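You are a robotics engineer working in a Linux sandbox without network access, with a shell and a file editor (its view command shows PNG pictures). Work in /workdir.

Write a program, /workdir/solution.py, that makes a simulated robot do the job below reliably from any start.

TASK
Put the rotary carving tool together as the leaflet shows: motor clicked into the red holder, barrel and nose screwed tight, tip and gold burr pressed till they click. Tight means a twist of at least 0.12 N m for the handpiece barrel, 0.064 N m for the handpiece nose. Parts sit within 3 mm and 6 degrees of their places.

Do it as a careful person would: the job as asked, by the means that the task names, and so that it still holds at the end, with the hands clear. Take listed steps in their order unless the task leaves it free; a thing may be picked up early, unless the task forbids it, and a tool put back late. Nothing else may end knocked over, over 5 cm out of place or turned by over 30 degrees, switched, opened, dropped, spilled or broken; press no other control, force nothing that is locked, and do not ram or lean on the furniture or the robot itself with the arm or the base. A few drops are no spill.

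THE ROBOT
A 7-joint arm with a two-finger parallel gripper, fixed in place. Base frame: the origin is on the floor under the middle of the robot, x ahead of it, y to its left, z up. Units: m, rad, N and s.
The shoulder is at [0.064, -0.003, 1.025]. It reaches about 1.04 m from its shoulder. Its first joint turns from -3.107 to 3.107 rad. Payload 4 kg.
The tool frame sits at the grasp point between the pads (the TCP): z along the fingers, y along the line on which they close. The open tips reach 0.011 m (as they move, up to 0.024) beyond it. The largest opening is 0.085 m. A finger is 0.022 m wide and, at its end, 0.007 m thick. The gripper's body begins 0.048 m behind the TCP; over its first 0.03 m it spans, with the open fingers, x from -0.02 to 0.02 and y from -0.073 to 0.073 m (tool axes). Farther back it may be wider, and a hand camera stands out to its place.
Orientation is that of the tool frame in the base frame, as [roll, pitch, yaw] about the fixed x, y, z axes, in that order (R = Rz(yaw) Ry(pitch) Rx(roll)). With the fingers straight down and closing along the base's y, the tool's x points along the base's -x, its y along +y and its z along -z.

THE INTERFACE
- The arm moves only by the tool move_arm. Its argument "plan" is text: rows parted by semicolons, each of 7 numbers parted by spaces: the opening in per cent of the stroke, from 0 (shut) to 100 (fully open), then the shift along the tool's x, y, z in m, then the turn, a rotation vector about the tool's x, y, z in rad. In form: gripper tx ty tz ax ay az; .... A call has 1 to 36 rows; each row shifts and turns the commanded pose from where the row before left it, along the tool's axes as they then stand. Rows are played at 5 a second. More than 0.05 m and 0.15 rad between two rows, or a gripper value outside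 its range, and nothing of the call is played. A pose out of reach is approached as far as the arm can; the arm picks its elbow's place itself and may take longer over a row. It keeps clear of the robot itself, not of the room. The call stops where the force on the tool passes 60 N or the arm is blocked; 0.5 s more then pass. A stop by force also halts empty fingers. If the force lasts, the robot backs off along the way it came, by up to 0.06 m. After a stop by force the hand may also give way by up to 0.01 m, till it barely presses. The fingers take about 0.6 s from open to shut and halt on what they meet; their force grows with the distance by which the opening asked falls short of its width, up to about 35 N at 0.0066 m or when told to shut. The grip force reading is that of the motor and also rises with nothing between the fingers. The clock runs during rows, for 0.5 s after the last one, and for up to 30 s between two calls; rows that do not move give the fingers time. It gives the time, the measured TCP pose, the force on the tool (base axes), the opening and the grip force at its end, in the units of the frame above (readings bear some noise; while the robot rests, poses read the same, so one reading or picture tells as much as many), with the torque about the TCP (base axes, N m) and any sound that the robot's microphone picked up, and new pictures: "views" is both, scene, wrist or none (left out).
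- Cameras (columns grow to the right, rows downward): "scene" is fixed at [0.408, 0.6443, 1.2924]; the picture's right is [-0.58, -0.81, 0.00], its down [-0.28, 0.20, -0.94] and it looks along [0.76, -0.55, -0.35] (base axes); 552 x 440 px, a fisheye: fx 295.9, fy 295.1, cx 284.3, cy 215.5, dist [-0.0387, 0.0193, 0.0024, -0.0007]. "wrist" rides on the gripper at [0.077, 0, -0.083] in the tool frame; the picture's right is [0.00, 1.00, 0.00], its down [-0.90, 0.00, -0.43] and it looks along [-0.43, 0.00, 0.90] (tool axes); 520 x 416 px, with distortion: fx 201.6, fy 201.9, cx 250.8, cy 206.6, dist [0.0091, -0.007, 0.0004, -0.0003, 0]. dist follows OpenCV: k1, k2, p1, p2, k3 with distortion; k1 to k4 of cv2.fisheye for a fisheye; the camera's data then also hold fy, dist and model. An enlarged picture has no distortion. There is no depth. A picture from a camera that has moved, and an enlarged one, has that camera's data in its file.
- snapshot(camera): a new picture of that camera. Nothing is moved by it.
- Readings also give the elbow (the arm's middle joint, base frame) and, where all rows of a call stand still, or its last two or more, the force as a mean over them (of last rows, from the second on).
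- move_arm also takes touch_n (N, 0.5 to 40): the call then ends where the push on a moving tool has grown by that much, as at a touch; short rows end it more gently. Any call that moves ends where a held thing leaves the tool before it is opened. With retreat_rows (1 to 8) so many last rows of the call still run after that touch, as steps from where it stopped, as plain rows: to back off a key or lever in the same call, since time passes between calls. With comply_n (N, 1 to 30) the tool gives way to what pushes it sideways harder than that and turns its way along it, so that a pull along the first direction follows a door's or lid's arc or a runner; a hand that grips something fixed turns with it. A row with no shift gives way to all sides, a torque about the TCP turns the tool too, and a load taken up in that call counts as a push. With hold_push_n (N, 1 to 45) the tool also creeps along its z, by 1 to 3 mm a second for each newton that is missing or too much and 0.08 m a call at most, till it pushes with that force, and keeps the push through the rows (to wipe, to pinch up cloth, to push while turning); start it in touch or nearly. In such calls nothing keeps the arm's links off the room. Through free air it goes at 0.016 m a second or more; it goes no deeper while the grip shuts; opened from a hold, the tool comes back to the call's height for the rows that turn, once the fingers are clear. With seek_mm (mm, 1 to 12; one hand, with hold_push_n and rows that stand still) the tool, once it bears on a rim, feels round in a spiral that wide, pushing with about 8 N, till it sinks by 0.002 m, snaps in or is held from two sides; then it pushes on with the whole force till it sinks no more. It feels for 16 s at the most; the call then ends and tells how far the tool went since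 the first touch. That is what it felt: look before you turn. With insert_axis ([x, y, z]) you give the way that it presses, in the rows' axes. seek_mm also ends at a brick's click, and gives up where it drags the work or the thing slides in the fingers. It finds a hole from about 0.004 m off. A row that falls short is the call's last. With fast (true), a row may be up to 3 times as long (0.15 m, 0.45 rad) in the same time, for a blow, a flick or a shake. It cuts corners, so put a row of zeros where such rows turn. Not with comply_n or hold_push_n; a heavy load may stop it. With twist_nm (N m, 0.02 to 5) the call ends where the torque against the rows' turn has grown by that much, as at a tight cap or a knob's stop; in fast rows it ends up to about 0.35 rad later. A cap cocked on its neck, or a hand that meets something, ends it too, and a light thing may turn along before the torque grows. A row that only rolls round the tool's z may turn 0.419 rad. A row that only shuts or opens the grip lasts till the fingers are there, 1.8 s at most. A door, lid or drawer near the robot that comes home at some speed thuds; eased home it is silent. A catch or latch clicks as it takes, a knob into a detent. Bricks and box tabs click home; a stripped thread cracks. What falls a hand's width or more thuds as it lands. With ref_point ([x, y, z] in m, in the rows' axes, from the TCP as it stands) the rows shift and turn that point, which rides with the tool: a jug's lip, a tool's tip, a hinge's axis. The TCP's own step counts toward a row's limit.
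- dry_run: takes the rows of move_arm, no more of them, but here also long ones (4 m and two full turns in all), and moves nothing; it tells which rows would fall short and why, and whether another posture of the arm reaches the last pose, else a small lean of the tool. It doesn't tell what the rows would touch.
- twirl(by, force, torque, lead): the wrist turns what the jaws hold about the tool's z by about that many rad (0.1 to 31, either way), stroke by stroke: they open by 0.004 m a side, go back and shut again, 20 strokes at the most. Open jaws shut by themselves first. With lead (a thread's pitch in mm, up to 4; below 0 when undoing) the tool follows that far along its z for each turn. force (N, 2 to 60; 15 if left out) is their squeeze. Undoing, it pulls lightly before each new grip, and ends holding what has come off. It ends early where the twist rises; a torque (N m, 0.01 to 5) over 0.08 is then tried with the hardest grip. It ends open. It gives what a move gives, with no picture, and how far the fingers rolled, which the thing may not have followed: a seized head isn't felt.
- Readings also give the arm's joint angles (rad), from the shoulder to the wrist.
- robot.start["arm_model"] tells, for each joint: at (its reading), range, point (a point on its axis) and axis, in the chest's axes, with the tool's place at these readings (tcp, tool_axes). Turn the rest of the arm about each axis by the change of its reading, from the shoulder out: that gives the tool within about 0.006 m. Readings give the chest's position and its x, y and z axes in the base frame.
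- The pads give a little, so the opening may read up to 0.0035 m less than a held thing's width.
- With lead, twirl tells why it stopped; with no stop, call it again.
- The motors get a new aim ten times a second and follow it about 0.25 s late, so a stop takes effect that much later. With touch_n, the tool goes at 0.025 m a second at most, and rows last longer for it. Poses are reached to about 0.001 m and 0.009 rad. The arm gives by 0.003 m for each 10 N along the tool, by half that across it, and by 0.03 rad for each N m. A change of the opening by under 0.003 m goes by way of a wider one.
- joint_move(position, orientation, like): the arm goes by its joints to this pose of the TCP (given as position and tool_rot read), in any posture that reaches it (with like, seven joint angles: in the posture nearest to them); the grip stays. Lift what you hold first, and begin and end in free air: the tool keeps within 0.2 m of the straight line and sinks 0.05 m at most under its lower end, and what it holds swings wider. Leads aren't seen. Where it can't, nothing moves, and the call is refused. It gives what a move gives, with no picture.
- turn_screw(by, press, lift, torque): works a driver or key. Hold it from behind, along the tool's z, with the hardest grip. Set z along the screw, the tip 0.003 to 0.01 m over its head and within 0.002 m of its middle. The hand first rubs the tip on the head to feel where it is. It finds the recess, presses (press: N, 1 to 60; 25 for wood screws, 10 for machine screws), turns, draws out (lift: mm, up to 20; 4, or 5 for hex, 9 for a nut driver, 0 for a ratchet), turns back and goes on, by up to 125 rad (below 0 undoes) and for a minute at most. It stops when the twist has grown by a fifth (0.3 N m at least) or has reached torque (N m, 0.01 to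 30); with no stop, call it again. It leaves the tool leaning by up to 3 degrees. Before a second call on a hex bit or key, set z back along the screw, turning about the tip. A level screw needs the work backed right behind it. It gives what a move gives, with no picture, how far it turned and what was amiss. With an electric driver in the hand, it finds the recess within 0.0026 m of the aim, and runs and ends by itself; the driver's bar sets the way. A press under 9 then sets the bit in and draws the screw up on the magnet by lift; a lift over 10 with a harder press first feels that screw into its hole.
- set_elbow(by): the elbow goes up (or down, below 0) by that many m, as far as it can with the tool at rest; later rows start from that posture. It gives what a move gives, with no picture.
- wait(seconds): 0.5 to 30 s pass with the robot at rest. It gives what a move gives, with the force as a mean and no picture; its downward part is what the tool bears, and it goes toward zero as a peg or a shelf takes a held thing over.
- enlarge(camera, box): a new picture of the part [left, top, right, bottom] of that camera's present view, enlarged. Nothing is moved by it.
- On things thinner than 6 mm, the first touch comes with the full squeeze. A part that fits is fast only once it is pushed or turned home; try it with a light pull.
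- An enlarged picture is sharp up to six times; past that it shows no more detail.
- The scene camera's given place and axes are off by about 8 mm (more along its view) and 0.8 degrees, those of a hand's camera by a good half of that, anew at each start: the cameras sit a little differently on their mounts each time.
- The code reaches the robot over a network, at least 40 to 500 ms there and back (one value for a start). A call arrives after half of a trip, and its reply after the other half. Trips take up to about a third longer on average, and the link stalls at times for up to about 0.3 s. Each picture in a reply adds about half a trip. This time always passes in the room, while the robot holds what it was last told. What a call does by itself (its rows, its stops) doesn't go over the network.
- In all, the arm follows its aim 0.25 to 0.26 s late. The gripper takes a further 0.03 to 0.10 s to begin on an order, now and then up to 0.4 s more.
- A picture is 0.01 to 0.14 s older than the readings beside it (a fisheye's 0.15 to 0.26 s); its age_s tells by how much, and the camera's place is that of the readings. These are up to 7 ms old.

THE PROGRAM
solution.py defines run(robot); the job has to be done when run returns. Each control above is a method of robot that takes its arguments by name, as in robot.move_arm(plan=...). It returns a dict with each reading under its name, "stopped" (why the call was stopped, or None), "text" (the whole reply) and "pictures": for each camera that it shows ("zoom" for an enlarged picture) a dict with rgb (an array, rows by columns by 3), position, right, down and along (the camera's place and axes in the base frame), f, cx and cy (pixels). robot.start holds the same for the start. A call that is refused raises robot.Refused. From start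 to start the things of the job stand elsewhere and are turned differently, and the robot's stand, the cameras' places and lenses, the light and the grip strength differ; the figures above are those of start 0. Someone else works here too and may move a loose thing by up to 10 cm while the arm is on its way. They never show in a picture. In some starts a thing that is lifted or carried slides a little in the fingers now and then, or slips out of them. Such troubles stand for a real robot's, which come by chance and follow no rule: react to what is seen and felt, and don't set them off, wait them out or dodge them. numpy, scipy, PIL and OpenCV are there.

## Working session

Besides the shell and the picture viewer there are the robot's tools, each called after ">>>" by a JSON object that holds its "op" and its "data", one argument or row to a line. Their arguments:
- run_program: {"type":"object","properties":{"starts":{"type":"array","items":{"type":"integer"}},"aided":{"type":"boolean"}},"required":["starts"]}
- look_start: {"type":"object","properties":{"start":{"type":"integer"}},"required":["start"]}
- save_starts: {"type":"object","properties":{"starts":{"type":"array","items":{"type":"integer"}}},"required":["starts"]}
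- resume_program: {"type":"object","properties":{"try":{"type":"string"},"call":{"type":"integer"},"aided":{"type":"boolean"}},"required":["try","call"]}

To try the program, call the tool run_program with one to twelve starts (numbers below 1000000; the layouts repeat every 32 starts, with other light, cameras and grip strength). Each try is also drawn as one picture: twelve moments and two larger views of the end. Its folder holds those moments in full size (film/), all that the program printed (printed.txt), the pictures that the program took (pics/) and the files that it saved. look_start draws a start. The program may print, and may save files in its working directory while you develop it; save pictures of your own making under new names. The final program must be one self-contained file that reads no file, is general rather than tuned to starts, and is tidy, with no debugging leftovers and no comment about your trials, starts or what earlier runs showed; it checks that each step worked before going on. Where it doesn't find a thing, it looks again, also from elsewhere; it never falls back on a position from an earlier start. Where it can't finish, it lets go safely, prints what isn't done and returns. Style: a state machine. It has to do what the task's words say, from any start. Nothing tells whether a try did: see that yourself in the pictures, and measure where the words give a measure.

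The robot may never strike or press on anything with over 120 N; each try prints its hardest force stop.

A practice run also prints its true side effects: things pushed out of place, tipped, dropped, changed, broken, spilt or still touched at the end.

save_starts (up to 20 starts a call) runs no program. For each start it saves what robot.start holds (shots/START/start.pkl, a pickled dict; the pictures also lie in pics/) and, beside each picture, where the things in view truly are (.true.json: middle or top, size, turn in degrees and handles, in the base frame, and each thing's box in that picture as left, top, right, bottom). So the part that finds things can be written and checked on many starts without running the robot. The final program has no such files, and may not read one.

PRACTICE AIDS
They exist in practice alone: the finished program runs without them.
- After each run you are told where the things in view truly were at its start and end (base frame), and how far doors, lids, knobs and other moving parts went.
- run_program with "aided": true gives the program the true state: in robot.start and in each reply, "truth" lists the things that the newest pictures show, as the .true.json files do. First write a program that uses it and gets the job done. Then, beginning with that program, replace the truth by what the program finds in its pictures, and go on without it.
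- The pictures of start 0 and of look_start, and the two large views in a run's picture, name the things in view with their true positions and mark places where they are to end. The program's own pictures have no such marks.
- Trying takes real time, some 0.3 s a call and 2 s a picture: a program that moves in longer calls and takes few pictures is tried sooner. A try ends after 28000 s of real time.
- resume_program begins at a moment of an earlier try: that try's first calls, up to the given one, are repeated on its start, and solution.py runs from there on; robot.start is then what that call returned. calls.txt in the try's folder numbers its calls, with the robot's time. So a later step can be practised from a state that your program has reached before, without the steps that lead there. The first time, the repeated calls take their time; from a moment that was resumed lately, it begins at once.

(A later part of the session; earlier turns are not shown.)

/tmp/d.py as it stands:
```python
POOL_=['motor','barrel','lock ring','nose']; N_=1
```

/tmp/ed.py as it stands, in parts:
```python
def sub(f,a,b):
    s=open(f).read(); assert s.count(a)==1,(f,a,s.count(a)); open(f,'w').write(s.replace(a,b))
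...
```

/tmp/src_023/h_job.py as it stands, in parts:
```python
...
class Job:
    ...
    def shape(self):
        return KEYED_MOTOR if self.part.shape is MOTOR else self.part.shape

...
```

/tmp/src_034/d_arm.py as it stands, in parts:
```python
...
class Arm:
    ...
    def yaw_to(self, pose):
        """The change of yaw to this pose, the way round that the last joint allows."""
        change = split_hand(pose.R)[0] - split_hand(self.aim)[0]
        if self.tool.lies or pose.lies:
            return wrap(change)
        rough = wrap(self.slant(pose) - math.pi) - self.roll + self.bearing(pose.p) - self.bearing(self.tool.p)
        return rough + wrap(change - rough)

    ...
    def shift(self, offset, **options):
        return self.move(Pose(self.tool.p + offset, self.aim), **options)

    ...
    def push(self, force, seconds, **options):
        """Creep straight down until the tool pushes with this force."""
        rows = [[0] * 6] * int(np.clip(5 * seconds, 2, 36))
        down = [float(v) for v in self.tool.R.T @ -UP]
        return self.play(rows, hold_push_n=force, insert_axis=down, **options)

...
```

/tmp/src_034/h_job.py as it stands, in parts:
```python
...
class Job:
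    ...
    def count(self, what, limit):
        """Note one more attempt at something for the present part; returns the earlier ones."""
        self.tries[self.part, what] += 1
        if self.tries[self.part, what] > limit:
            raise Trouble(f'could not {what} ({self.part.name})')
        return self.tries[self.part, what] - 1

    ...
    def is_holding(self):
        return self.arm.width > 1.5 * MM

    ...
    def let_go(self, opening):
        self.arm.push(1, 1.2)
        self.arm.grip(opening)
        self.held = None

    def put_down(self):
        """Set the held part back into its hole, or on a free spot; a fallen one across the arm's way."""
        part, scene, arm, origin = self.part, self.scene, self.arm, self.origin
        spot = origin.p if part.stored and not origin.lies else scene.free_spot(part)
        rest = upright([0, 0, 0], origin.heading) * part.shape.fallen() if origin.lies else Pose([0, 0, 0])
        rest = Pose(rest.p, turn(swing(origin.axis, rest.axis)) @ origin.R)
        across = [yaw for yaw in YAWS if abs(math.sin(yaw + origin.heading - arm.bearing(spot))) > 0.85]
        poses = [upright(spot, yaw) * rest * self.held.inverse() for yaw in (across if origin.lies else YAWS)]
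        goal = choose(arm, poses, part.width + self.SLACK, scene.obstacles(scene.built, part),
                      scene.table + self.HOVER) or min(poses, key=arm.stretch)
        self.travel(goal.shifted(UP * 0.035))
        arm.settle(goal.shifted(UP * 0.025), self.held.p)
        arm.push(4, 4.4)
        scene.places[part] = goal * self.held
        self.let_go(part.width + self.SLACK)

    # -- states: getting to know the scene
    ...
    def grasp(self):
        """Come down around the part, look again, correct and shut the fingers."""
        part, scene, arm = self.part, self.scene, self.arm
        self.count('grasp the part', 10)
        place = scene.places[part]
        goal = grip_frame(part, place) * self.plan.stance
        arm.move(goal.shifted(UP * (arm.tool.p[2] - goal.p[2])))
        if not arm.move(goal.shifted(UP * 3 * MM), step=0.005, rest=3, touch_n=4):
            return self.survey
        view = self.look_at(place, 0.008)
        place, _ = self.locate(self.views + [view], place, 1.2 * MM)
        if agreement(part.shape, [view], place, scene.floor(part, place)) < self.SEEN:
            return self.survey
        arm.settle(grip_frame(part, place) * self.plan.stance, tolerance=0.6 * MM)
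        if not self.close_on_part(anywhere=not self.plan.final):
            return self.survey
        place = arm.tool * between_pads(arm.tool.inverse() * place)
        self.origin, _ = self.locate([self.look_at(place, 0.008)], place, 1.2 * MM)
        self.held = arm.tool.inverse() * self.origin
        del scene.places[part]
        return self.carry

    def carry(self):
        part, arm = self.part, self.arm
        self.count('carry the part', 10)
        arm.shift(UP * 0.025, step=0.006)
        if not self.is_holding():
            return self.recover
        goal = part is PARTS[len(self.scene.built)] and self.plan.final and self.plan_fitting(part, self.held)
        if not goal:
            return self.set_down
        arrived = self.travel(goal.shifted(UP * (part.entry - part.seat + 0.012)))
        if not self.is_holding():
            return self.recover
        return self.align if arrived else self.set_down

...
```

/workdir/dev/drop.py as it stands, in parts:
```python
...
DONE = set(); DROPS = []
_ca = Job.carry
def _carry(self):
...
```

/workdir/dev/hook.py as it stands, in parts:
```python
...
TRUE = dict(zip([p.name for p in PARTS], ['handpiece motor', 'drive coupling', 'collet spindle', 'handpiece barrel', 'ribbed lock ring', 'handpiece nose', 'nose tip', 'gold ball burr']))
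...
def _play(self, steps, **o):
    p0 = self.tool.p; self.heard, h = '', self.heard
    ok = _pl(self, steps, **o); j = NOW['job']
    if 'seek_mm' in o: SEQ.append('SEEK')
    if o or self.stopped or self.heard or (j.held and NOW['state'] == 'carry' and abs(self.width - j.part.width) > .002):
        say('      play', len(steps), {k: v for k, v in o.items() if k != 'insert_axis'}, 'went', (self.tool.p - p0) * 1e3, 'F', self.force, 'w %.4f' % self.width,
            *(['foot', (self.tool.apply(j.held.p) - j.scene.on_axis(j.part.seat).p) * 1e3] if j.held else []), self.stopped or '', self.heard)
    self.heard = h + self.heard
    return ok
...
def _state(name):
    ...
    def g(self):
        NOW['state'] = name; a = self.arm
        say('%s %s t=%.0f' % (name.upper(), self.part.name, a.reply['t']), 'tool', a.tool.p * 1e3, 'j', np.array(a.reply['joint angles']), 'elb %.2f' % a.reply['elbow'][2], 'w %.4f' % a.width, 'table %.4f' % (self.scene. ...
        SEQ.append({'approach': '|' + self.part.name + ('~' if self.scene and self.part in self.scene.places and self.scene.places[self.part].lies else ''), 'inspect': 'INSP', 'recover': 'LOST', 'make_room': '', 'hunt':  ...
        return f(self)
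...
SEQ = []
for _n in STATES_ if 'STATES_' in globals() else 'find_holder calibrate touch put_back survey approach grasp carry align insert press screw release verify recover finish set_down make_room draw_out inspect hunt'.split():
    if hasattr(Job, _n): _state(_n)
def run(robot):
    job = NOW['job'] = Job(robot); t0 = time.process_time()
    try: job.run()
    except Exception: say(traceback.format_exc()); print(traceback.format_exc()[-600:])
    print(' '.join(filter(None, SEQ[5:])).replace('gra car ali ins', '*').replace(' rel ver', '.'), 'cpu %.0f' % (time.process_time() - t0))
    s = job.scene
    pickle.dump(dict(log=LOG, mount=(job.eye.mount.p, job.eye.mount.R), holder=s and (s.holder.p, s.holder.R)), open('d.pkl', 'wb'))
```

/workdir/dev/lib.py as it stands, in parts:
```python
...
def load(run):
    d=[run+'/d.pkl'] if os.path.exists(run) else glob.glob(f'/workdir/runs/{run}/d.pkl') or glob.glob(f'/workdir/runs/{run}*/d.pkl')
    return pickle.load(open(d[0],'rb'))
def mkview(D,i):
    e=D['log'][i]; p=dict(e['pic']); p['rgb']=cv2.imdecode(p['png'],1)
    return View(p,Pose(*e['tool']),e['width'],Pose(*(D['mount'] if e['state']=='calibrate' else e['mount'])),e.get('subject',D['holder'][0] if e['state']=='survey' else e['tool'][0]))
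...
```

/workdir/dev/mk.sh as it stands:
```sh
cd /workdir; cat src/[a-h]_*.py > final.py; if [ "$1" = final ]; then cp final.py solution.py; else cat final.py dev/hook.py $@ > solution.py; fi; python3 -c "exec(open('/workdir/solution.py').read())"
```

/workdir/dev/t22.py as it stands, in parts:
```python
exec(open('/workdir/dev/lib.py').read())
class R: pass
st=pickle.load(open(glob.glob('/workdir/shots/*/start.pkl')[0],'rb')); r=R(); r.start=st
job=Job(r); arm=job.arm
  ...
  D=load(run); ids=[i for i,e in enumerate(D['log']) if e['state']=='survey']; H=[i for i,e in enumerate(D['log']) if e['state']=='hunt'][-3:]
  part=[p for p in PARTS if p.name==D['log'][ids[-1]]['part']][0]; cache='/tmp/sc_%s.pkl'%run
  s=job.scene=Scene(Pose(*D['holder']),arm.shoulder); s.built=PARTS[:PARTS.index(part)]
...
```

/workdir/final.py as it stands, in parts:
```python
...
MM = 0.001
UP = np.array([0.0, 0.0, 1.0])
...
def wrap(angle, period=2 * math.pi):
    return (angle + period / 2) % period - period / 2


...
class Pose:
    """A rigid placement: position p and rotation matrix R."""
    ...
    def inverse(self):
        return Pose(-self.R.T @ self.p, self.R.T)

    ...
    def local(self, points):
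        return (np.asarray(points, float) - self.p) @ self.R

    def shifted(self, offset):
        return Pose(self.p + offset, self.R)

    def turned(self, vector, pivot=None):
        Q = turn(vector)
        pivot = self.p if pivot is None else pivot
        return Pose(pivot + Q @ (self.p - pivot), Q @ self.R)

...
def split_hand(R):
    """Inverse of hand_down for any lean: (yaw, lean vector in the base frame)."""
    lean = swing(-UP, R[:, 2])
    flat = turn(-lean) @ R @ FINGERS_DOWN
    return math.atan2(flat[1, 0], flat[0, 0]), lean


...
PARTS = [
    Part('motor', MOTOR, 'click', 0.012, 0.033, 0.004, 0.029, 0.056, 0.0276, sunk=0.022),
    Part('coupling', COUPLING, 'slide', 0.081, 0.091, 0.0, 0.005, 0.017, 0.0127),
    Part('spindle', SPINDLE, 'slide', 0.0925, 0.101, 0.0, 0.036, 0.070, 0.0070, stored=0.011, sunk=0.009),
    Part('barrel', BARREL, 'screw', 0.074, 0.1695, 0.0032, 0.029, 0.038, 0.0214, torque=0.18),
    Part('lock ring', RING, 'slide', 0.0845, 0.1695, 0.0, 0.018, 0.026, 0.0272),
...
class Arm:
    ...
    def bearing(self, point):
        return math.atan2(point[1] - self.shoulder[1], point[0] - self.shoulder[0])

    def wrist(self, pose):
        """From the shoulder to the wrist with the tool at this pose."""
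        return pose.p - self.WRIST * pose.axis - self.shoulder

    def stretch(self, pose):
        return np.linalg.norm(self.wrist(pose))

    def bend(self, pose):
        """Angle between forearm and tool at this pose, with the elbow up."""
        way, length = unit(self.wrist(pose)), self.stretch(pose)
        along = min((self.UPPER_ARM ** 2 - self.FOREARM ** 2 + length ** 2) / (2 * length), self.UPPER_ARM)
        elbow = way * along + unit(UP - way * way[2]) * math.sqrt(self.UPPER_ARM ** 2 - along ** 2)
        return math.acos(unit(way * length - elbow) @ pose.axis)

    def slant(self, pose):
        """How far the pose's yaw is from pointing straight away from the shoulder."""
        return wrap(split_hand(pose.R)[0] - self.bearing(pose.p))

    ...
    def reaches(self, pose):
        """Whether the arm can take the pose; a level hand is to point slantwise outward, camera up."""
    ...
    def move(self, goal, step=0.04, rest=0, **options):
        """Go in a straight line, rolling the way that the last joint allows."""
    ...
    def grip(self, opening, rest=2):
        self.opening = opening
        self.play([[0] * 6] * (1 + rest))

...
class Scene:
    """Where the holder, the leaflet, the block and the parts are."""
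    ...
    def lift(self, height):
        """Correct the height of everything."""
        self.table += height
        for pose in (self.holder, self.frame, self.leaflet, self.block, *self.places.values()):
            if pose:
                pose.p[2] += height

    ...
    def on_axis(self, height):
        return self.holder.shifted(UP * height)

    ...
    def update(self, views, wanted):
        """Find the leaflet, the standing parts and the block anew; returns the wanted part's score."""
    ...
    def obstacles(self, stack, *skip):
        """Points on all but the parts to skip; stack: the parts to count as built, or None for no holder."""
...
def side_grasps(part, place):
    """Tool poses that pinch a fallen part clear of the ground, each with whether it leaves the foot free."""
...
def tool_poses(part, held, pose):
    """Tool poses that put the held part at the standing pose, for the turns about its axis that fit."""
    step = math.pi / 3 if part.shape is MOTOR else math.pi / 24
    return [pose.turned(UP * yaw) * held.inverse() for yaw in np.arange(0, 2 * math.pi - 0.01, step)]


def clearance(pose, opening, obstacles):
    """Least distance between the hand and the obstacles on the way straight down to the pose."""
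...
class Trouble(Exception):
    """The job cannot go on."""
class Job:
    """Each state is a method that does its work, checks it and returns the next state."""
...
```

```bash
cd /workdir && cat > dev/t23.py <<'E'
exec(open('/workdir/dev/lib.py').read())
class R: pass
st=pickle.load(open(glob.glob('/workdir/shots/*/start.pkl')[0],'rb')); r=R(); r.start=st
job=Job(r); arm=job.arm
run=sys.argv[1]
D=load(run); ids=[i for i,e in enumerate(D['log']) if e['state']=='survey']
part=[p for p in PARTS if p.name==D['log'][ids[-1]]['part']][0]; cache='/tmp/sc_%s.pkl'%run
s=job.scene=Scene(Pose(*D['holder']),arm.shoulder); s.built=PARTS[:PARTS.index(part)]
if not os.path.exists(cache):
    s.update([mkview(D,i) for i in ids[-2:]],part); 
    f=D['log'][-1]['fits'][-1]; s.places[part]=Pose(f[1],f[2])
    pickle.dump(({PARTS.index(p):(q.p,q.R) for p,q in s.places.items()},(s.block.p,s.block.R),(s.leaflet.p,s.leaflet.R)),open(cache,'wb'))
P,b,l=pickle.load(open(cache,'rb')); s.places={PARTS[k]:Pose(*v) for k,v in P.items()}; s.block=Pose(*b); s.leaflet=Pose(*l)
place=s.places[part]; print(place.p,place.heading,arm.bearing(place.p))
for pose,free in side_grasps(part,place):
    if not free: continue
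    held=pose.inverse()*place
    poses=tool_poses(part,held,s.on_axis(part.seat)); above=poses[0].p[2]+part.entry-part.seat+0.012
    ok=[p for p in poses if arm.reaches(p) and arm.reaches(p.shifted(UP*(above-p.p[2])))]
    ob=s.obstacles(None,part)
    print(place.local(pose.p)*1e3,'lean %.2f'%(math.pi-pose.tilt),'slant %.2f'%arm.slant(pose),arm.reaches(pose),'clear %.1f'%(1e3*clearance(pose,part.width+.016,s.obstacles(s.built,part))),'| tilt %.2f'%poses[0].tilt,'x up %.1f'%poses[0].R[2,0],[(round(arm.slant(p),2),round(1e3*clearance(p,part.width+.016,ob))) for p in ok])
E
python3 dev/t23.py 035_start5
```

```text
[ 0.471 -0.032  0.754] -2.1757252462653582 -0.07827609104928052
[-14.633  -0.223  29.998] lean 0.00 slant -2.03 True clear 88.0 | tilt 1.57 x up -1.0 []
[-15.401  -0.234  25.59 ] lean 0.16 slant -2.04 True clear 71.7 | tilt 1.41 x up -1.0 []
[-15.401  -0.234  27.59 ] lean 0.16 slant -2.04 True clear 71.7 | tilt 1.41 x up -1.0 []
[-15.776  -0.24   21.09 ] lean 0.32 slant -2.05 True clear 53.5 | tilt 1.25 x up -0.9 []
[-15.776  -0.24   23.09 ] lean 0.32 slant -2.05 True clear 53.5 | tilt 1.25 x up -0.9 []
[-15.776  -0.24   25.09 ] lean 0.32 slant -2.04 True clear 53.5 | tilt 1.25 x up -0.9 []
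[-15.748  -0.239  18.562] lean 0.48 slant -2.06 True clear 34.1 | tilt 1.09 x up -0.9 []
[-15.748  -0.239  20.562] lean 0.48 slant -2.05 True clear 34.1 | tilt 1.09 x up -0.9 []
[-15.748  -0.239  22.562] lean 0.48 slant -2.05 True clear 34.1 | tilt 1.09 x up -0.9 []
[-15.748  -0.239  18.562] lean 0.48 slant 1.08 True clear 57.0 | tilt 1.09 x up 0.9 []
[-15.748  -0.239  20.562] lean 0.48 slant 1.09 True clear 57.0 | tilt 1.09 x up 0.9 []
[-15.748  -0.239  22.562] lean 0.48 slant 1.09 True clear 57.0 | tilt 1.09 x up 0.9 []
[-15.776  -0.24   21.09 ] lean 0.32 slant 1.09 True clear 69.8 | tilt 1.25 x up 0.9 []
[-15.776  -0.24   23.09 ] lean 0.32 slant 1.09 True clear 70.5 | tilt 1.25 x up 0.9 []
[-15.776  -0.24   25.09 ] lean 0.32 slant 1.10 True clear 70.9 | tilt 1.25 x up 0.9 []
[-15.401  -0.234  25.59 ] lean 0.16 slant 1.10 True clear 79.7 | tilt 1.41 x up 1.0 []
[-15.401  -0.234  27.59 ] lean 0.16 slant 1.10 True clear 80.8 | tilt 1.41 x up 1.0 []
[-14.633  -0.223  29.998] lean 0.00 slant 1.11 True clear 88.0 | tilt 1.57 x up 1.0 []
```

```bash
cd /workdir && cat >> dev/t23.py <<'E'
print(arm.shoulder)
for p in poses[::2]: print('%.2f'%arm.slant(p), '%.3f %.3f bend %.2f %.2f'%(arm.stretch(p), math.hypot(*arm.wrist(p)[:2]), arm.bend(p), arm.bend(p.shifted(UP*(above-p.p[2])))), '%.1f'%(1e3*clearance(p,part.width+.016,ob)))
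E
python3 dev/t23.py 035_start5 | tail -25; grep -h "hang" runs/03[23]*/log.txt | head -20
```

```text
[0.06  0.    1.025]
-1.50 0.691 0.670 bend 2.00 2.02 0.0
-1.24 0.757 0.737 bend 2.29 2.31 0.0
-0.98 0.812 0.794 bend 2.46 2.49 0.0
-0.72 0.856 0.839 bend 2.63 2.66 0.0
-0.46 0.888 0.871 bend 2.78 2.83 0.0
-0.21 0.906 0.890 bend 2.91 2.98 0.0
0.05 0.910 0.894 bend 2.95 3.05 0.0
0.30 0.901 0.885 bend 2.87 2.93 0.0
0.56 0.878 0.861 bend 2.73 2.76 0.0
0.82 0.841 0.824 bend 2.57 2.60 0.0
1.07 0.793 0.774 bend 2.40 2.42 42.4
1.33 0.733 0.713 bend 2.20 2.19 42.4
1.59 0.664 0.642 bend 1.91 1.93 42.4
1.86 0.588 0.563 bend 1.70 1.73 42.4
2.12 0.509 0.480 bend 1.58 1.58 14.6
2.39 0.431 0.395 bend 1.57 1.53 14.6
2.66 0.361 0.319 bend 1.72 1.62 14.9
2.92 0.313 0.263 bend 1.99 1.83 42.4
-3.09 0.300 0.247 bend 2.11 1.93 42.4
-2.82 0.328 0.280 bend 1.88 1.75 42.4
-2.55 0.386 0.346 bend 1.64 1.57 42.4
-2.29 0.460 0.427 bend 1.56 1.54 42.4
-2.02 0.539 0.511 bend 1.61 1.63 42.4
-1.76 0.618 0.594 bend 1.77 1.80 17.5
      hang True [571.79  11.09 970.57] axis [ 0.38  0.92 -0.07] j [-0.12  0.56 -0.24  1.35  0.13  1.25  1.05] 
      hang True [573.   12.5 982.7] axis [ 0.39  0.92 -0.07] j [-0.13  0.55 -0.26  1.35  0.14  1.26  1.04] 
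      hang True [569.89  97.13 898.54] axis [ 0.51 -0.86  0.06] j [ 0.24  0.62  0.09  1.46 -0.05  1.07 -1.19] 
      hang True [569.1  98.  949.2] axis [ 0.51 -0.86  0.06] j [ 0.31  0.58  0.2   1.39 -0.12  1.19 -1.13] 
      hang True [622.93  11.05 898.38] axis [0.34 0.94 0.06] j [-0.07  0.73 -0.18  1.26  0.13  1.16  1.13] 
      hang True [623.6  11.5 949.9] axis [0.34 0.94 0.05] j [-0.11  0.69 -0.26  1.19  0.17  1.28  1.09] 
      hang True [623.43  -3.59 934.95] axis [ 0.39 -0.92  0.  ] j [ 0.13  0.68  0.27  1.2  -0.18  1.28 -1.04] 
      hang True [623.8  -3.4 950. ] axis [ 0.39 -0.92  0.  ] j [ 0.14  0.68  0.27  1.2  -0.17  1.28 -1.05] 
      hang True [680.78 -49.07 862.57] axis [-0.03 -0.99 -0.16] j [-0.02  0.89  0.15  1.03 -0.12  1.23 -1.46] 
      hang True [680.5 -48.6 880.7] axis [-0.03 -0.99 -0.16] j [-0.02  0.88  0.15  1.02 -0.13  1.24 -1.45] 
```

```bash
cd /workdir && grep -A34 "def slant" runs/033_start1/solution.py
```

```text
    def slant(self, pose):
        """How far the pose's yaw is from pointing straight away from the shoulder."""
        return wrap(split_hand(pose.R)[0] - self.bearing(pose.p))

    def yaw_to(self, pose):
        """The change of yaw to this pose, the way round that the last joint allows."""
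        change = split_hand(pose.R)[0] - split_hand(self.aim)[0]
        if self.tool.lies or pose.lies:
            return wrap(change)
        rough = wrap(self.slant(pose) - math.pi) - self.joints[6] + self.bearing(pose.p) - self.bearing(self.tool.p)
        return rough + wrap(change - rough)

    def reaches(self, pose):
        """Whether the arm can take the pose; a level hand is to point slantwise outward, camera up."""
        if self.stretch(pose) > self.REACH:
            return False
        if not pose.lies:
            return abs(self.slant(pose)) > math.pi - self.ROLL_LIMIT
        return (pose.R[2, 0] > 0 and 0.6 < abs(self.slant(pose)) < 1.65
                and math.hypot(*self.wrist(pose)[:2]) > 0.31 and self.bend(pose) < 1.9)

    def effort(self, pose):
        """How awkward the pose is, and how far the wrist has to roll to get there."""
        return (2 * (math.pi - pose.tilt) + 0.04 * abs(self.yaw_to(pose))
                + 0.3 * pose.lies * abs(abs(self.slant(pose)) - 1.0))

    def within_reach(self, pose, height):
        """The pose raised to this height, and drawn toward the shoulder as far as needed."""
        pose = pose.shifted(UP * (height - pose.p[2]))
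        inward = unit((self.shoulder - pose.p) * [1, 1, 0])
        poses = [pose.shifted(inward * way) for way in np.arange(0, 0.2, 0.004)]
        return next((pose for pose in poses if self.stretch(pose) <= self.REACH), poses[-1])

    def play(self, steps, **options):
        """Play rows of (shift, turn) at the present opening; ends at the first stop."""
```

```bash
cd /workdir && grep -H "hang" runs/033*/log.txt | head -20; grep -A22 "def slant" runs/032_start1/solution.py
```

```text
runs/033_start10/log.txt:      hang True [680.78 -49.07 862.57] axis [-0.03 -0.99 -0.16] j [-0.02  0.89  0.15  1.03 -0.12  1.23 -1.46] 
runs/033_start10/log.txt:      hang True [680.5 -48.6 880.7] axis [-0.03 -0.99 -0.16] j [-0.02  0.88  0.15  1.02 -0.13  1.24 -1.45] 
```

```bash
cd /workdir && grep -B2 -A16 "def reaches" runs/032_start1/solution.py;  grep -A12 "def yaw_to" runs/032_start1/solution.py; cat runs/033_start*/printed.txt | cut -c1-250
```

```text
        return roll, roll - self.roll + swept

    def reaches(self, pose):
        """Whether the arm can take the pose; a level hand is to point slantwise outward, camera up."""
        if self.stretch(pose) > self.REACH:
            return False
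        if not pose.lies:
            return abs(self.roll_at(pose)[0]) <= self.ROLL_LIMIT
        return (pose.R[2, 0] > 0 and 0.6 < abs(wrap(pose.heading - self.bearing(pose.p))) < 1.25
                and math.hypot(*self.wrist(pose)[:2]) > 0.31 and self.bend(pose) < 1.9)

    def within_reach(self, pose, height):
        """The pose raised to this height, and drawn toward the shoulder as far as needed."""
        pose = pose.shifted(UP * (height - pose.p[2]))
        inward = unit((self.shoulder - pose.p) * [1, 1, 0])
        poses = [pose.shifted(inward * way) for way in np.arange(0, 0.2, 0.004)]
        return next((pose for pose in poses if self.stretch(pose) <= self.REACH), poses[-1])

    def play(self, steps, **options):
Stopped: could not find the part (motor). Not done: motor, coupling, spindle, barrel, lock ring, nose, tip, gold burr
|motor gra DROP LOST sur HUNT HUNT HUNT HUNT sur HUNT HUNT HUNT HUNT sur sur HUNT HUNT HUNT HUNT sur HUNT HUNT HUNT HUNT sur sur HUNT HUNT HUNT HUNT sur cpu 790
Stopped: could not find the part (spindle). Not done: spindle, barrel, lock ring, nose, tip, gold burr
|motor * pre. |coupling gra DROP LOST sur HUNT |coupling~ * rel INSP ver |spindle gra DROP LOST sur HUNT |spindle~ sur HUNT |spindle~ sur HUNT |spindle~ sur HUNT |spindle~ sur HUNT |spindle~ sur HUNT |spindle~ sur HUNT |spindle~ sur HUNT |spindle~ su
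Stopped: could not find the part (motor). Not done: motor, coupling, spindle, barrel, lock ring, nose, tip, gold burr
|motor gra DROP LOST sur HUNT |motor~ sur HUNT |motor~ sur HUNT |motor~ sur HUNT |motor~ sur HUNT |motor~ sur HUNT |motor~ sur HUNT |motor~ sur cpu 452
Stopped: could not find the part (motor). Not done: motor, coupling, spindle, barrel, lock ring, nose, tip, gold burr
|motor gra car LOST sur HUNT |motor~ sur HUNT |motor~ sur HUNT |motor~ sur HUNT |motor~ sur HUNT |motor~ sur HUNT |motor~ sur HUNT |motor~ sur cpu 464
Stopped: could not find the part (coupling). Not done: coupling, spindle, barrel, lock ring, nose, tip, gold burr
|motor * pre. |coupling gra DROP LOST sur HUNT |coupling~ sur HUNT |coupling~ sur HUNT |coupling~ sur HUNT |coupling~ sur HUNT |coupling~ sur HUNT |coupling~ sur HUNT |coupling~ sur HUNT |coupling~ sur cpu 362
```

```bash
cd /workdir && python3 - <<'E'
exec(open('/tmp/ed.py').read())
f='src/d_arm.py'
sub(f,'''        """How far the pose's yaw is from pointing straight away from the shoulder."""
        return wrap(split_hand(pose.R)[0] - self.bearing(pose.p))''','''        """How far the camera's side of the hand is turned from outward: about the last joint's angle."""
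        return wrap(split_hand(pose.R)[0] + math.pi - self.bearing(pose.p))''')
sub(f,"rough = wrap(self.slant(pose) - math.pi) - self.roll","rough = self.slant(pose) - self.roll")
sub(f,"return abs(self.slant(pose)) > math.pi - self.ROLL_LIMIT","return abs(self.slant(pose)) < self.ROLL_LIMIT")
f='src/h_job.py'
sub(f,'''    def put_down(self):
''','''    def leave_at(self, place):
        """Lower the held part till the table bears it, and let go."""
        self.arm.push(4, 4.4)
        self.scene.places[self.part] = place
        self.let_go(self.part.width + self.SLACK)

    def put_down(self):
''')
sub(f,'''        arm.push(4, 4.4)
        scene.places[part] = goal * self.held
        self.let_go(part.width + self.SLACK)
''','''        self.leave_at(goal * self.held)
''')
sub(f,'''    def carry(self):
        part, arm = self.part, self.arm
        self.count('carry the part', 10)
        arm.shift(UP * 0.025, step=0.006)
        if not self.is_holding():
            return self.recover
        goal = part''','''    def lift(self):
        """Raise the part a little; if it has slid to a narrower place, put it back for a new hold."""
        arm, width = self.arm, self.arm.width
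        arm.shift(UP * 0.025, step=0.006)
        if not self.is_holding():
            return self.recover
        if abs(arm.width - width) > 2 * MM:
            self.leave_at(self.origin)
            return self.approach
        return self.carry

    def carry(self):
        """Bring the part over the stack, if it is due and held so that it can be fitted."""
        part = self.part
        goal = part''')
sub(f,'''        del scene.places[part]
        return self.carry''','''        del scene.places[part]
        return self.lift''')
f='dev/hook.py'
sub(f,"grasp carry align","grasp lift carry align")
sub(f,"'gra car ali ins'","'gra lif car ali ins'")
sub(f,"NOW['state'] == 'carry'","NOW['state'] in ('lift', 'carry')")
s=open('dev/drop.py').read().replace('Job.carry','Job.lift'); open('dev/drop.py','w').write(s)
E
python3 dev/t23.py 035_start5 | head -20; python3 dev/t22.py 033_start2 033_start12 033_start13 030_start0 032_start2 033_start10
```

```text
[ 0.471 -0.032  0.754] -2.1757252462653582 -0.07827609104928052
[-14.633  -0.223  29.998] lean 0.00 slant 1.11 True clear 88.0 | tilt 1.57 x up -1.0 []
[-15.401  -0.234  25.59 ] lean 0.16 slant 1.10 True clear 71.7 | tilt 1.41 x up -1.0 []
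[-15.401  -0.234  27.59 ] lean 0.16 slant 1.10 True clear 71.7 | tilt 1.41 x up -1.0 []
[-15.776  -0.24   21.09 ] lean 0.32 slant 1.09 True clear 53.5 | tilt 1.25 x up -0.9 []
[-15.776  -0.24   23.09 ] lean 0.32 slant 1.09 True clear 53.5 | tilt 1.25 x up -0.9 []
[-15.776  -0.24   25.09 ] lean 0.32 slant 1.10 True clear 53.5 | tilt 1.25 x up -0.9 []
[-15.748  -0.239  18.562] lean 0.48 slant 1.08 True clear 34.1 | tilt 1.09 x up -0.9 []
[-15.748  -0.239  20.562] lean 0.48 slant 1.09 True clear 34.1 | tilt 1.09 x up -0.9 []
[-15.748  -0.239  22.562] lean 0.48 slant 1.09 True clear 34.1 | tilt 1.09 x up -0.9 []
[-15.748  -0.239  18.562] lean 0.48 slant -2.06 True clear 57.0 | tilt 1.09 x up 0.9 []
[-15.748  -0.239  20.562] lean 0.48 slant -2.05 True clear 57.0 | tilt 1.09 x up 0.9 []
[-15.748  -0.239  22.562] lean 0.48 slant -2.05 True clear 57.0 | tilt 1.09 x up 0.9 []
[-15.776  -0.24   21.09 ] lean 0.32 slant -2.05 True clear 69.8 | tilt 1.25 x up 0.9 [(-1.02, -65), (-0.89, -65), (0.86, -65), (0.99, -65)]
[-15.776  -0.24   23.09 ] lean 0.32 slant -2.05 True clear 70.5 | tilt 1.25 x up 0.9 [(-1.02, -63), (-0.89, -63), (0.86, -63), (0.99, -63)]
[-15.776  -0.24   25.09 ] lean 0.32 slant -2.04 True clear 70.9 | tilt 1.25 x up 0.9 [(-1.02, -61), (-0.89, -61), (0.86, -61), (0.99, -61)]
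[-15.401  -0.234  25.59 ] lean 0.16 slant -2.04 True clear 79.7 | tilt 1.41 x up 1.0 [(-1.29, -7), (-1.15, -7), (-1.02, -7), (-0.89, -7), (-0.75, -7), (-0.62, -7), (0.72, -7), (0.86, -7), (0.99, -7), (1.12, -7), (1.25, -7)]
[-15.401  -0.234  27.59 ] lean 0.16 slant -2.04 True clear 80.8 | tilt 1.41 x up 1.0 [(-1.29, -5), (-1.15, -5), (-1.02, -5), (-0.89, -5), (-0.75, -5), (-0.62, -5), (0.72, -5), (0.86, -5), (0.99, -5), (1.12, -5), (1.25, -5)]
[-14.633  -0.223  29.998] lean 0.00 slant -2.03 True clear 88.0 | tilt 1.57 x up 1.0 [(-1.42, 42), (-1.28, 42), (-1.15, 25), (-1.02, 15), (-0.89, 15), (-0.75, 15), (-0.62, 15), (0.72, 42), (0.85, 42), (0.99, 42), (1.12, 42), (1.25, 37), (1.38, 18)]
[0.06  0.    1.025]
033_start2 coupling (np.float64(0.021999999998411676), 0.0, 0.0287, True, np.float64(0.003214428279723195)) move first: coupling 2.0 4.5 s
033_start12 motor (np.float64(0.0640729353218291), 0.0, np.float64(0.043800000000000006), False, np.float64(0.01766105270837138)) move first: motor 6.7 9.2 s
033_start13 motor (np.float64(0.07007293533449095), 0.0, np.float64(0.043800000000000006), False, np.float64(0.006523921972120341)) move first: motor 17.1 19.9 s
030_start0 spindle (np.float64(-0.005087787310356925), 0.0, np.float64(0.0212), False, np.float64(0.00210311400837037)) move first: spindle 6.2 8.7 s
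032_start2 spindle (np.float64(0.02798546810872977), 0.0, np.float64(0.0292), False, np.float64(0.007112084913684963)) move first: spindle 23.0 26.1 s
033_start10 spindle None move first: spindle 2.4 12.0 s
```

```bash
cd /workdir && cat > dev/drop.py <<'E'
# forced drops
DONE = set(); DROPS = []
_ca = Job.lift
def _carry(self):
    rng = np.random.default_rng(int(abs(self.eye.mount.p[1]) * 1e9) % 100000 + len(DONE))
    if not DROPS:
        DROPS.extend(rng.choice(POOL_, min(len(POOL_), N_), replace=False))
    if self.part.name in DROPS and self.part not in DONE:
        DONE.add(self.part); arm = self.arm
        arm.shift(UP * (rng.uniform(*H_) + 0.025 * bool(self.part.stored)), step=0.008)
        a = self.arm.bearing(arm.tool.p) + math.pi / 2 + rng.uniform(-0.7, 0.7)
        t = rng.uniform(*T_) * (1.4 if self.part.shape.height < 2.5 * self.part.shape.radius else 1)
        g = Pose(arm.tool.p, arm.aim).turned(-t * np.array([math.cos(a), math.sin(a), 0]) * rng.choice([-1, 1]))
        arm.move(g, rest=2); arm.grip(self.part.width + 0.012); SEQ.append('DROP')
        arm.shift(UP * 0.03)
        return self.recover
    return _ca(self)
Job.lift = _carry
_hu = Job.hunt
def _hunt(self):
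    t = NOW['truth'].get(TRUE[self.part.name])
    if t and t['centre'][2] < 0.6: raise Trouble('FLOOR')
    return _hu(self)
Job.hunt = _hunt
E
echo "POOL_=['motor','barrel','lock ring','nose']; N_=3; H_=(0.012,0.02); T_=(0.42,0.52)" > /tmp/d.py; sh dev/mk.sh /tmp/d.py dev/drop.py
```

```text
(no output)
```

>>> {"op": "run_program", "data": {
  "starts": [0,4,5,6,18],
  "aided": true
}}

```text
start 0: the program ran to its end; ended at 191 s after 85 calls; force stops 0; side effects: hp motor on the floor; picture: runs/036_start0/film.png
truly, at the start (base frame, m): drive coupling middle [0.508, 0.068, 0.75], turned 66.0 degrees; collet spindle middle [0.725, -0.024, 0.789], turned -96.0 degrees; ribbed lock ring middle [0.555, -0.123, 0.755], turned -167.0 degrees; handpiece motor middle [0.629, -0.109, 0.779], turned -70.0 degrees; handpiece barrel middle [0.61, 0.105, 0.764], turned 12.0 degrees; handpiece nose middle [0.604, 0.01, 0.765], turned -7.0 degrees; nose tip middle [0.792, 0.129, 0.745], turned -67.0 degrees
truly, at the end (base frame, m): drive coupling middle [0.508, 0.068, 0.75], turned 66.0 degrees; collet spindle middle [0.725, -0.024, 0.789], turned -96.0 degrees; ribbed lock ring middle [0.555, -0.123, 0.755], turned -167.0 degrees; handpiece barrel middle [0.61, 0.105, 0.764], turned 12.0 degrees; handpiece nose middle [0.604, 0.01, 0.765], turned -7.0 degrees; nose tip middle [0.792, 0.129, 0.745], turned -67.0 degrees; gold ball burr middle [0.716, -0.104, 0.77], turned -96.0 degrees; blue taper burr middle [0.72, -0.064, 0.771], turned -96.0 degrees; burr block middle [0.72, -0.064, 0.75], turned -96.0 degrees; carving tool leaflet middle [0.995, 0.074, 0.873], turned -90.0 degrees
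Stopped: FLOOR. Not done: motor, coupling, spindle, barrel, lock ring, nose, tip, gold burr
|motor gra DROP LOST sur cpu 83

start 4: the program ran to its end; ended at 1411 s after 594 calls; force stops 0; side effects: none; picture: runs/036_start4/film.png
truly, at the start (base frame, m): drive coupling middle [0.514, 0.125, 0.75], turned 133.0 degrees; collet spindle middle [0.584, -0.027, 0.789], turned -118.0 degrees; ribbed lock ring middle [0.409, -0.088, 0.755], turned -44.0 degrees; handpiece motor middle [0.57, 0.173, 0.779], turned -111.0 degrees; handpiece barrel middle [0.521, 0.04, 0.764], turned 177.0 degrees; handpiece nose middle [0.687, 0.141, 0.765], turned 4.0 degrees; nose tip middle [0.39, 0.06, 0.745], turned 109.0 degrees; burr block middle [0.565, -0.063, 0.75], turned -118.0 degrees; black plug middle [0.65, -0.39, 0.747], turned -90.0 degrees
truly, at the end (base frame, m): collet spindle middle [0.58, 0.08, 0.871], turned -126.0 degrees; ribbed lock ring middle [0.439, 0.181, 0.754], turned 175.0 degrees; handpiece motor middle [0.58, 0.08, 0.792], turned -152.0 degrees; handpiece barrel middle [0.58, 0.08, 0.838], turned -179.0 degrees; handpiece nose middle [0.687, 0.141, 0.765], turned 4.0 degrees; nose tip middle [0.39, 0.06, 0.745], turned 109.0 degrees; gold ball burr middle [0.546, -0.098, 0.77], turned -118.0 degrees; blue taper burr middle [0.565, -0.063, 0.771], turned -118.0 degrees; burr block middle [0.565, -0.063, 0.75], turned -118.0 degrees; carving tool leaflet middle [0.909, 0.07, 0.873], turned -87.0 degrees
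Stopped: could not get the part in (lock ring). Not done: lock ring, nose, tip, gold burr
|motor gra DROP LOST sur HUNT |motor~ gra lif car set |motor~ * rel INSP ver |coupling *. |spindle *. |barrel gra sur |barrel * scr. |lock ring gra DROP LOST sur HUNT |lock ring~ gra lif car set |lock ring~ * SEEK dra ali SLID6.4 ins SEEK dra ali ins SEEK dra ali ins SEEK dra ali ins SEEK dra ali ins SEEK dra ali ins SEEK dra ali ins SEEK dra ali ins SEEK dra ali ins cpu 264

start 5: the program ran to its end; ended at 1179 s after 472 calls; force stops 0; side effects: none; picture: runs/036_start5/film.png
truly, at the start (base frame, m): drive coupling middle [0.561, -0.023, 0.75], turned -9.0 degrees; collet spindle middle [0.688, -0.115, 0.789], turned -110.0 degrees; ribbed lock ring middle [0.524, 0.018, 0.755], turned 157.0 degrees; handpiece motor middle [0.499, 0.066, 0.779], turned 93.0 degrees; handpiece barrel middle [0.612, 0.06, 0.764], turned -91.0 degrees; handpiece nose middle [0.485, 0.128, 0.765], turned -124.0 degrees; nose tip middle [0.767, 0.045, 0.745], turned 54.0 degrees; gold ball burr middle [0.66, -0.19, 0.77], turned -110.0 degrees
truly, at the end (base frame, m): collet spindle middle [0.63, -0.02, 0.871], turned -111.0 degrees; ribbed lock ring middle [0.63, -0.02, 0.839], turned 44.0 degrees; handpiece motor middle [0.63, -0.02, 0.792], turned 88.0 degrees; handpiece barrel middle [0.63, -0.02, 0.838], turned -92.0 degrees; handpiece nose middle [0.63, -0.02, 0.879], turned -22.0 degrees; nose tip middle [0.63, -0.02, 0.905], turned 52.0 degrees; gold ball burr middle [0.63, -0.02, 0.915], turned -112.0 degrees; blue taper burr middle [0.673, -0.153, 0.771], turned -111.0 degrees; burr block middle [0.673, -0.153, 0.75], turned -111.0 degrees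; carving tool leaflet middle [0.914, -0.009, 0.873], turned -97.0 degrees
The carving tool is put together.
|motor * pre. |coupling *. |spindle gra lif car ali SLID1.7 ins. |barrel gra DROP LOST sur |barrel * scr. |lock ring gra DROP LOST sur HUNT |lock ring~ * rel INSP ver |nose gra DROP LOST sur HUNT HUNT HUNT |nose~ gra lif car set |nose~ * rel INSP ver ins scr. |tip * pre. |gold burr * pre. fin cpu 207

start 6: the program ran to its end; ended at 1010 s after 450 calls; force stops 0; side effects: none; picture: runs/036_start6/film.png
truly, at the start (base frame, m): drive coupling middle [0.56, 0.02, 0.75], turned 99.0 degrees; collet spindle middle [0.693, -0.062, 0.789], turned -119.0 degrees; ribbed lock ring middle [0.507, 0.073, 0.755], turned 85.0 degrees; handpiece motor middle [0.469, 0.19, 0.779], turned 156.0 degrees; handpiece barrel middle [0.561, -0.03, 0.764], turned 56.0 degrees; handpiece nose middle [0.56, 0.101, 0.765], turned -64.0 degrees; nose tip middle [0.629, 0.132, 0.745], turned -45.0 degrees; black plug middle [0.7, -0.44, 0.747], turned -90.0 degrees; burr block middle [0.673, -0.097, 0.75], turned -119.0 degrees; blue plug middle [0.786, -0.31, 0.747], turned -90.0 degrees
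truly, at the end (base frame, m): collet spindle middle [0.63, 0.031, 0.871], turned -116.0 degrees; ribbed lock ring middle [0.63, 0.03, 0.839], turned 93.0 degrees; handpiece motor middle [0.63, 0.03, 0.792], turned 148.0 degrees; handpiece barrel middle [0.63, 0.03, 0.838], turned 58.0 degrees; handpiece nose middle [0.63, 0.03, 0.879], turned -150.0 degrees; nose tip middle [0.63, 0.03, 0.905], turned -47.0 degrees; gold ball burr middle [0.63, 0.031, 0.915], turned -117.0 degrees; blue taper burr middle [0.673, -0.098, 0.771], turned -119.0 degrees; carving tool leaflet middle [0.868, 0.008, 0.873], turned -91.0 degrees; burr block middle [0.673, -0.098, 0.75], turned -119.0 degrees
The carving tool is put together.
|motor * pre. |coupling *. |spindle *. |barrel gra DROP LOST sur HUNT |barrel * scr. |lock ring gra DROP LOST sur |lock ring *. |nose gra DROP LOST sur HUNT |nose~ * rel INSP ver ins scr. |tip gra sur |tip * pre. |gold burr * pre. fin cpu 204

start 18: the program ran to its end; ended at 200 s after 75 calls; force stops 0; side effects: hp motor on the floor; picture: runs/036_start18/film.png
truly, at the start (base frame, m): drive coupling middle [0.498, -0.049, 0.75], turned 4.0 degrees; collet spindle middle [0.683, -0.044, 0.789], turned -125.0 degrees; ribbed lock ring middle [0.44, 0.144, 0.755], turned -93.0 degrees; handpiece motor middle [0.497, 0.029, 0.779], turned 72.0 degrees; handpiece barrel middle [0.404, 0.195, 0.764], turned 164.0 degrees; handpiece nose middle [0.508, -0.098, 0.765], turned 6.0 degrees; nose tip middle [0.71, 0.128, 0.745], turned 58.0 degrees; gold ball burr middle [0.637, -0.109, 0.77], turned -125.0 degrees
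truly, at the end (base frame, m): drive coupling middle [0.461, -0.106, 0.75], turned -124.0 degrees; collet spindle middle [0.683, -0.044, 0.789], turned -125.0 degrees; ribbed lock ring middle [0.44, 0.144, 0.755], turned -93.0 degrees; handpiece barrel middle [0.404, 0.195, 0.764], turned 164.0 degrees; handpiece nose middle [0.508, -0.098, 0.765], turned 6.0 degrees; nose tip middle [0.71, 0.128, 0.745], turned 58.0 degrees; gold ball burr middle [0.637, -0.109, 0.77], turned -125.0 degrees; blue taper burr middle [0.66, -0.076, 0.771], turned -125.0 degrees; burr block middle [0.66, -0.076, 0.75], turned -125.0 degrees; carving tool leaflet middle [0.879, 0.048, 0.873], turned -94.0 degrees
Stopped: FLOOR. Not done: motor, coupling, spindle, barrel, lock ring, nose, tip, gold burr
|motor gra DROP LOST sur cpu 81
```

```bash
cd /workdir; grep -A62 "^ALIGN lock" runs/036_start4/log.txt | head -64 | cut -c1-230
```

```text
ALIGN lock ring t=888 tool [573.7  73.5 956.9] j [-3.06 -1.01 -2.22  2.08 -1.85  2.05  2.74] elb 1.24 w 0.0267 table 0.7401
      fit 64 RING moved(tool) [ 0.03 -0.3   0.02] tilt [6.6  8.71] rel holder [ -0.95   0.81 183.77] score 0.57 | true err [-0.34  0.21  0.14] tilt 169 dyaw 19.7
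      fit 64 RING moved(tool) [ 0.05 -0.3   0.  ] tilt [6.61 8.75] rel holder [ -0.96   0.8  183.8 ] score 0.57 | true err [-0.34  0.21  0.16] tilt 169 dyaw 19.7
      HELD 64 lock ring moved [ 0.03 -0.3   0.02] turned [-0.    0.    0.57] score 0.57 true slide [-0.1   0.24  0.07] tilt 169
INSERT lock ring t=901 tool [575.1  73.9 945.9] j [-3.06 -1.04 -2.23  2.08 -1.86  2.05  2.75] elb 1.24 w 0.0267 table 0.7401
      play 33 {'hold_push_n': 6} went [  0.4   1.2 -11.6] F [ 0.28 -0.08 -0.28] w 0.0267 foot [ 0.74  2.09 76.58]  
      play 29 {'hold_push_n': 6} went [ 0.6  1.  -5.7] F [-0.1  -0.05  0.13] w 0.0267 foot [ 1.31  3.11 70.88]  
      play 28 {'hold_push_n': 6} went [ 0.7  1.3 -5. ] F [-0.09  0.14 -0.01] w 0.0267 foot [ 2.02  4.4  65.88]  
      play 26 {'hold_push_n': 6} went [ 0.5  1.  -5.9] F [-0.23 -0.26  0.27] w 0.0267 foot [ 2.54  5.39 59.98]  
      play 24 {'hold_push_n': 6} went [ 0.5  0.2 -3.9] F [-2.17 -2.76  2.75] w 0.0267 foot [ 3.13  5.52 56.08]  
      play 23 {'hold_push_n': 6} went [-0.5 -0.8 -5. ] F [-3.6  -5.49  3.81] w 0.0267 foot [ 2.65  4.71 51.08]  
      play 5 {'hold_push_n': 5, 'seek_mm': 3} went [ 0.1  0.3 -1.2] F [-4.27 -6.29  3.31] w 0.0267 foot [ 2.68  4.97 49.87]  
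      play 21 {'hold_push_n': 6} went [ 0.  -0.1 -5.8] F [-6.3  -7.7   4.64] w 0.0267 foot [ 2.67  4.88 44.07]  
      play 19 {'hold_push_n': 6} went [ 0.5 -0.2 -2.4] F [-7.59 -9.36  5.22] w 0.0267 foot [ 3.14  4.7  41.67]  
      play 19 {'hold_push_n': 6} went [ 0.1  0.1 -0.9] F [ -8.48 -10.9    5.69] w 0.0267 foot [ 3.24  4.8  40.77]  
DRAW_OUT lock ring t=942 tool [578.   77.9 898.5] j [-3.07 -1.15 -2.29  2.07 -1.93  2.06  2.82] elb 1.19 w 0.0267 table 0.7401
ALIGN lock ring t=946 tool [579.9  84.1 948.1] j [-3.03 -1.03 -2.23  2.08 -1.89  2.04  2.73] elb 1.24 w 0.0267 table 0.7401
      fit 65 RING moved(tool) [-0.05  0.15  0.69] tilt [5.41 6.4 ] rel holder [  6.12  12.41 174.45] score 0.37 | true err [ 0.43  0.22 -0.07] tilt 177 dyaw 22.4
      fit 65 RING moved(tool) [-0.11 -0.29  1.05] tilt [5.48 5.99] rel holder [  4.34  10.73 174.89] score 0.40 | true err [-1.34 -1.56  0.37] tilt 177 dyaw 22.3
      fit 65 RING moved(tool) [-0.84  0.37  0.71] tilt [2.71 3.95] rel holder [  7.88  14.43 170.15] score 0.53 | true err [ 1.51  1.62 -4.27] tilt 177 dyaw 22.4
      HELD 65 lock ring moved [-3.81  0.37  5.1 ] turned [ 0.03  6.61 -0.53] score 0.53 true slide [-0.17 -0.01  0.41] tilt 177
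INSERT lock ring t=959 tool [572.1  70.9 950.1] j [-3.06 -1.02 -2.22  2.09 -1.85  2.05  2.75] elb 1.24 w 0.0267 table 0.7401
      play 33 {'hold_push_n': 6} went [ 0.6  0.7 -9. ] F [ 0.06 -0.03  0.05] w 0.0267 foot [ 0.57  1.64 78.55]  
      play 30 {'hold_push_n': 6} went [ 0.6  1.4 -5.3] F [0.06 0.19 0.04] w 0.0267 foot [ 1.19  2.93 73.22]  
      play 28 {'hold_push_n': 6} went [ 0.8  1.1 -4.9] F [-0.07  0.1  -0.15] w 0.0267 foot [ 2.04  4.04 68.33]  
      play 27 {'hold_push_n': 6} went [ 0.5  1.3 -5.6] F [ 0.1  -0.07  0.03] w 0.0267 foot [ 2.52  5.35 62.73]  
      play 25 {'hold_push_n': 6} went [ 1.   1.6 -5.3] F [-0.07 -0.12 -0.22] w 0.0267 foot [ 3.51  6.96 57.43]  
      play 23 {'hold_push_n': 6} went [ 0.6  0.5 -5.3] F [-0.05 -0.08 -0.26] w 0.0267 foot [ 4.14  7.44 52.13]  
      play 5 {'hold_push_n': 5, 'seek_mm': 3} went [ 0.7  1.3 -5.8] F [-0.02 -0.01 -0.05] w 0.0267 foot [ 4.84  8.74 46.33]  
      play 20 {'hold_push_n': 6} went [ 0.4  0.5 -4.9] F [-0.9  -1.72  1.53] w 0.0267 foot [ 5.28  9.26 41.45]  
      play 18 {'hold_push_n': 6} went [ 0.   0.  -5.3] F [-2.42 -4.31  3.19] w 0.0267 foot [ 5.24  9.19 36.12]  
      play 17 {'hold_push_n': 6} went [ 0.1 -0.1 -2.4] F [-4.78 -6.68  5.13] w 0.0267 foot [ 5.37  8.98 33.7 ]  
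      play 16 {'hold_push_n': 6} went [0.1 0.  0. ] F [-5.97 -8.07  5.71] w 0.0267 foot [ 5.47  8.97 33.7 ]  
DRAW_OUT lock ring t=992 tool [577.5  79.2 896.3] j [-3.06 -1.15 -2.28  2.08 -1.94  2.06  2.82] elb 1.19 w 0.0267 table 0.7401
ALIGN lock ring t=996 tool [579.2  82.9 952.7] j [-3.02 -1.02 -2.21  2.09 -1.89  2.04  2.72] elb 1.24 w 0.0267 table 0.7401
      fit 66 RING moved(tool) [0.01 0.31 0.27] tilt [2.54 4.94] rel holder [  7.29  12.61 174.72] score 0.53 | true err [ 1.88  2.05 -4.72] tilt 176 dyaw 22.2
      fit 66 RING moved(tool) [-0.03  0.32  0.31] tilt [2.54 4.99] rel holder [  7.32  12.62 174.67] score 0.53 | true err [ 1.9   2.08 -4.76] tilt 176 dyaw 22.2
      fit 66 RING moved(tool) [-1.27  0.22  0.98] tilt [2.77 4.82] rel holder [  7.14  12.55 174.89] score 0.54 | true err [ 1.78  1.97 -4.54] tilt 176 dyaw 22.2
      HELD 66 lock ring moved [-0.02  0.31 -0.25] turned [-0.01 -0.42 -0.59] score 0.53 true slide [ 4.04 -0.11 -3.82] tilt 176
INSERT lock ring t=1009 tool [570.4  69.7 951.1] j [-3.06 -1.02 -2.22  2.1  -1.85  2.05  2.76] elb 1.24 w 0.0267 table 0.7401
      play 33 {'hold_push_n': 6} went [ 0.6  1.6 -7.1] F [0.06 0.09 0.1 ] w 0.0267 foot [-0.82  1.03 81.55]  
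      play 31 {'hold_push_n': 6} went [ 0.6  1.2 -5.5] F [ 0.34  0.09 -0.22] w 0.0267 foot [-0.24  2.25 76.05]  
      play 29 {'hold_push_n': 6} went [ 1.   1.4 -4.6] F [-0.07 -0.17  0.11] w 0.0267 foot [ 0.76  3.65 71.45]  
      play 28 {'hold_push_n': 6} went [ 0.6  1.4 -5. ] F [-0.18  0.08 -0.12] w 0.0267 foot [ 1.36  5.05 66.45]  
      play 26 {'hold_push_n': 6} went [ 0.3  1.5 -5.2] F [ 0.05  0.07 -0.06] w 0.0267 foot [ 1.7   6.52 61.25]  
      play 25 {'hold_push_n': 6} went [ 0.7  1.2 -4.7] F [-0.19 -0.13 -0.15] w 0.0267 foot [ 2.38  7.73 56.55]  
      play 5 {'hold_push_n': 5, 'seek_mm': 3} went [ 0.8  0.9 -5.3] F [-0.06 -0.02 -0.11] w 0.0267 foot [ 3.19  8.63 51.25]  
      play 22 {'hold_push_n': 6} went [ 0.8  1.2 -5.5] F [-0.23 -1.12  0.38] w 0.0267 foot [ 4.01  9.81 45.75]  
      play 20 {'hold_push_n': 6} went [ 0.3  0.2 -4.9] F [-0.34 -3.66  1.34] w 0.0267 foot [ 4.36  9.88 40.82]  
      play 18 {'hold_push_n': 6} went [ 1.  -0.6 -5.6] F [-1.33 -5.39  2.34] w 0.0267 foot [ 5.31  9.17 35.18]  
      play 16 {'hold_push_n': 6} went [ 0.1  0.  -1.3] F [-2.37 -7.63  5.46] w 0.0267 foot [ 5.53  9.13 33.9 ]  
      play 16 {'hold_push_n': 6} went [ 0.1  0.1 -0.1] F [-4.14 -8.78  5.88] w 0.0267 foot [ 5.55  9.19 33.77]  
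DRAW_OUT lock ring t=1043 tool [577.3  79.8 896.3] j [-3.06 -1.15 -2.28  2.09 -1.95  2.06  2.83] elb 1.19 w 0.0267 table 0.7401
ALIGN lock ring t=1046 tool [578.   84.2 952.8] j [-3.03 -1.01 -2.23  2.1  -1.89  2.03  2.72] elb 1.24 w 0.0267 table 0.7401
      fit 67 RING moved(tool) [0.01 0.14 0.14] tilt [2.86 5.16] rel holder [  6.    13.75 174.95] score 0.53 | true err [ 1.66  1.25 -4.5 ] tilt 175 dyaw 22.8
      fit 67 RING moved(tool) [-0.01  0.14  0.15] tilt [2.91 5.23] rel holder [  6.    13.76 174.92] score 0.53 | true err [ 1.67  1.27 -4.53] tilt 175 dyaw 22.8
      fit 67 RING moved(tool) [-0.22  0.09  0.4 ] tilt [2.95 5.16] rel holder [  6.08  13.95 174.67] score 0.53 | true err [ 1.76  1.45 -4.78] tilt 175 dyaw 22.8
      HELD 67 lock ring moved [-0.01  0.14 -0.38] turned [-0.   -0.65 -0.27] score 0.53 true slide [ 4.01 -0.51 -3.07] tilt 175
INSERT lock ring t=1060 tool [571.3  70.2 950. ] j [-3.06 -1.03 -2.21  2.11 -1.86  2.06  2.75] elb 1.24 w 0.0267 table 0.7401
      play 33 {'hold_push_n': 6} went [ 0.9  1.9 -3.8] F [ 0.27 -0.2  -0.17] w 0.0267 foot [ 0.28  1.58 83.85]  
      play 32 {'hold_push_n': 6} went [ 0.8  0.8 -5.5] F [ 0.22  0.1  -0.13] w 0.0267 foot [ 1.05  2.36 78.34]  
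      play 30 {'hold_push_n': 6} went [ 0.6  1.4 -4.9] F [ 0.03 -0.15 -0.16] w 0.0267 foot [ 1.66  3.75 73.44]  
      play 28 {'hold_push_n': 6} went [ 0.6  1.  -4.7] F [-0.1   0.19  0.07] w 0.0267 foot [ 2.25  4.76 68.74]  
      play 27 {'hold_push_n': 6} went [ 1.   1.5 -5.1] F [ 0.02 -0.18 -0.17] w 0.0267 foot [ 3.26  6.25 63.64]  
```

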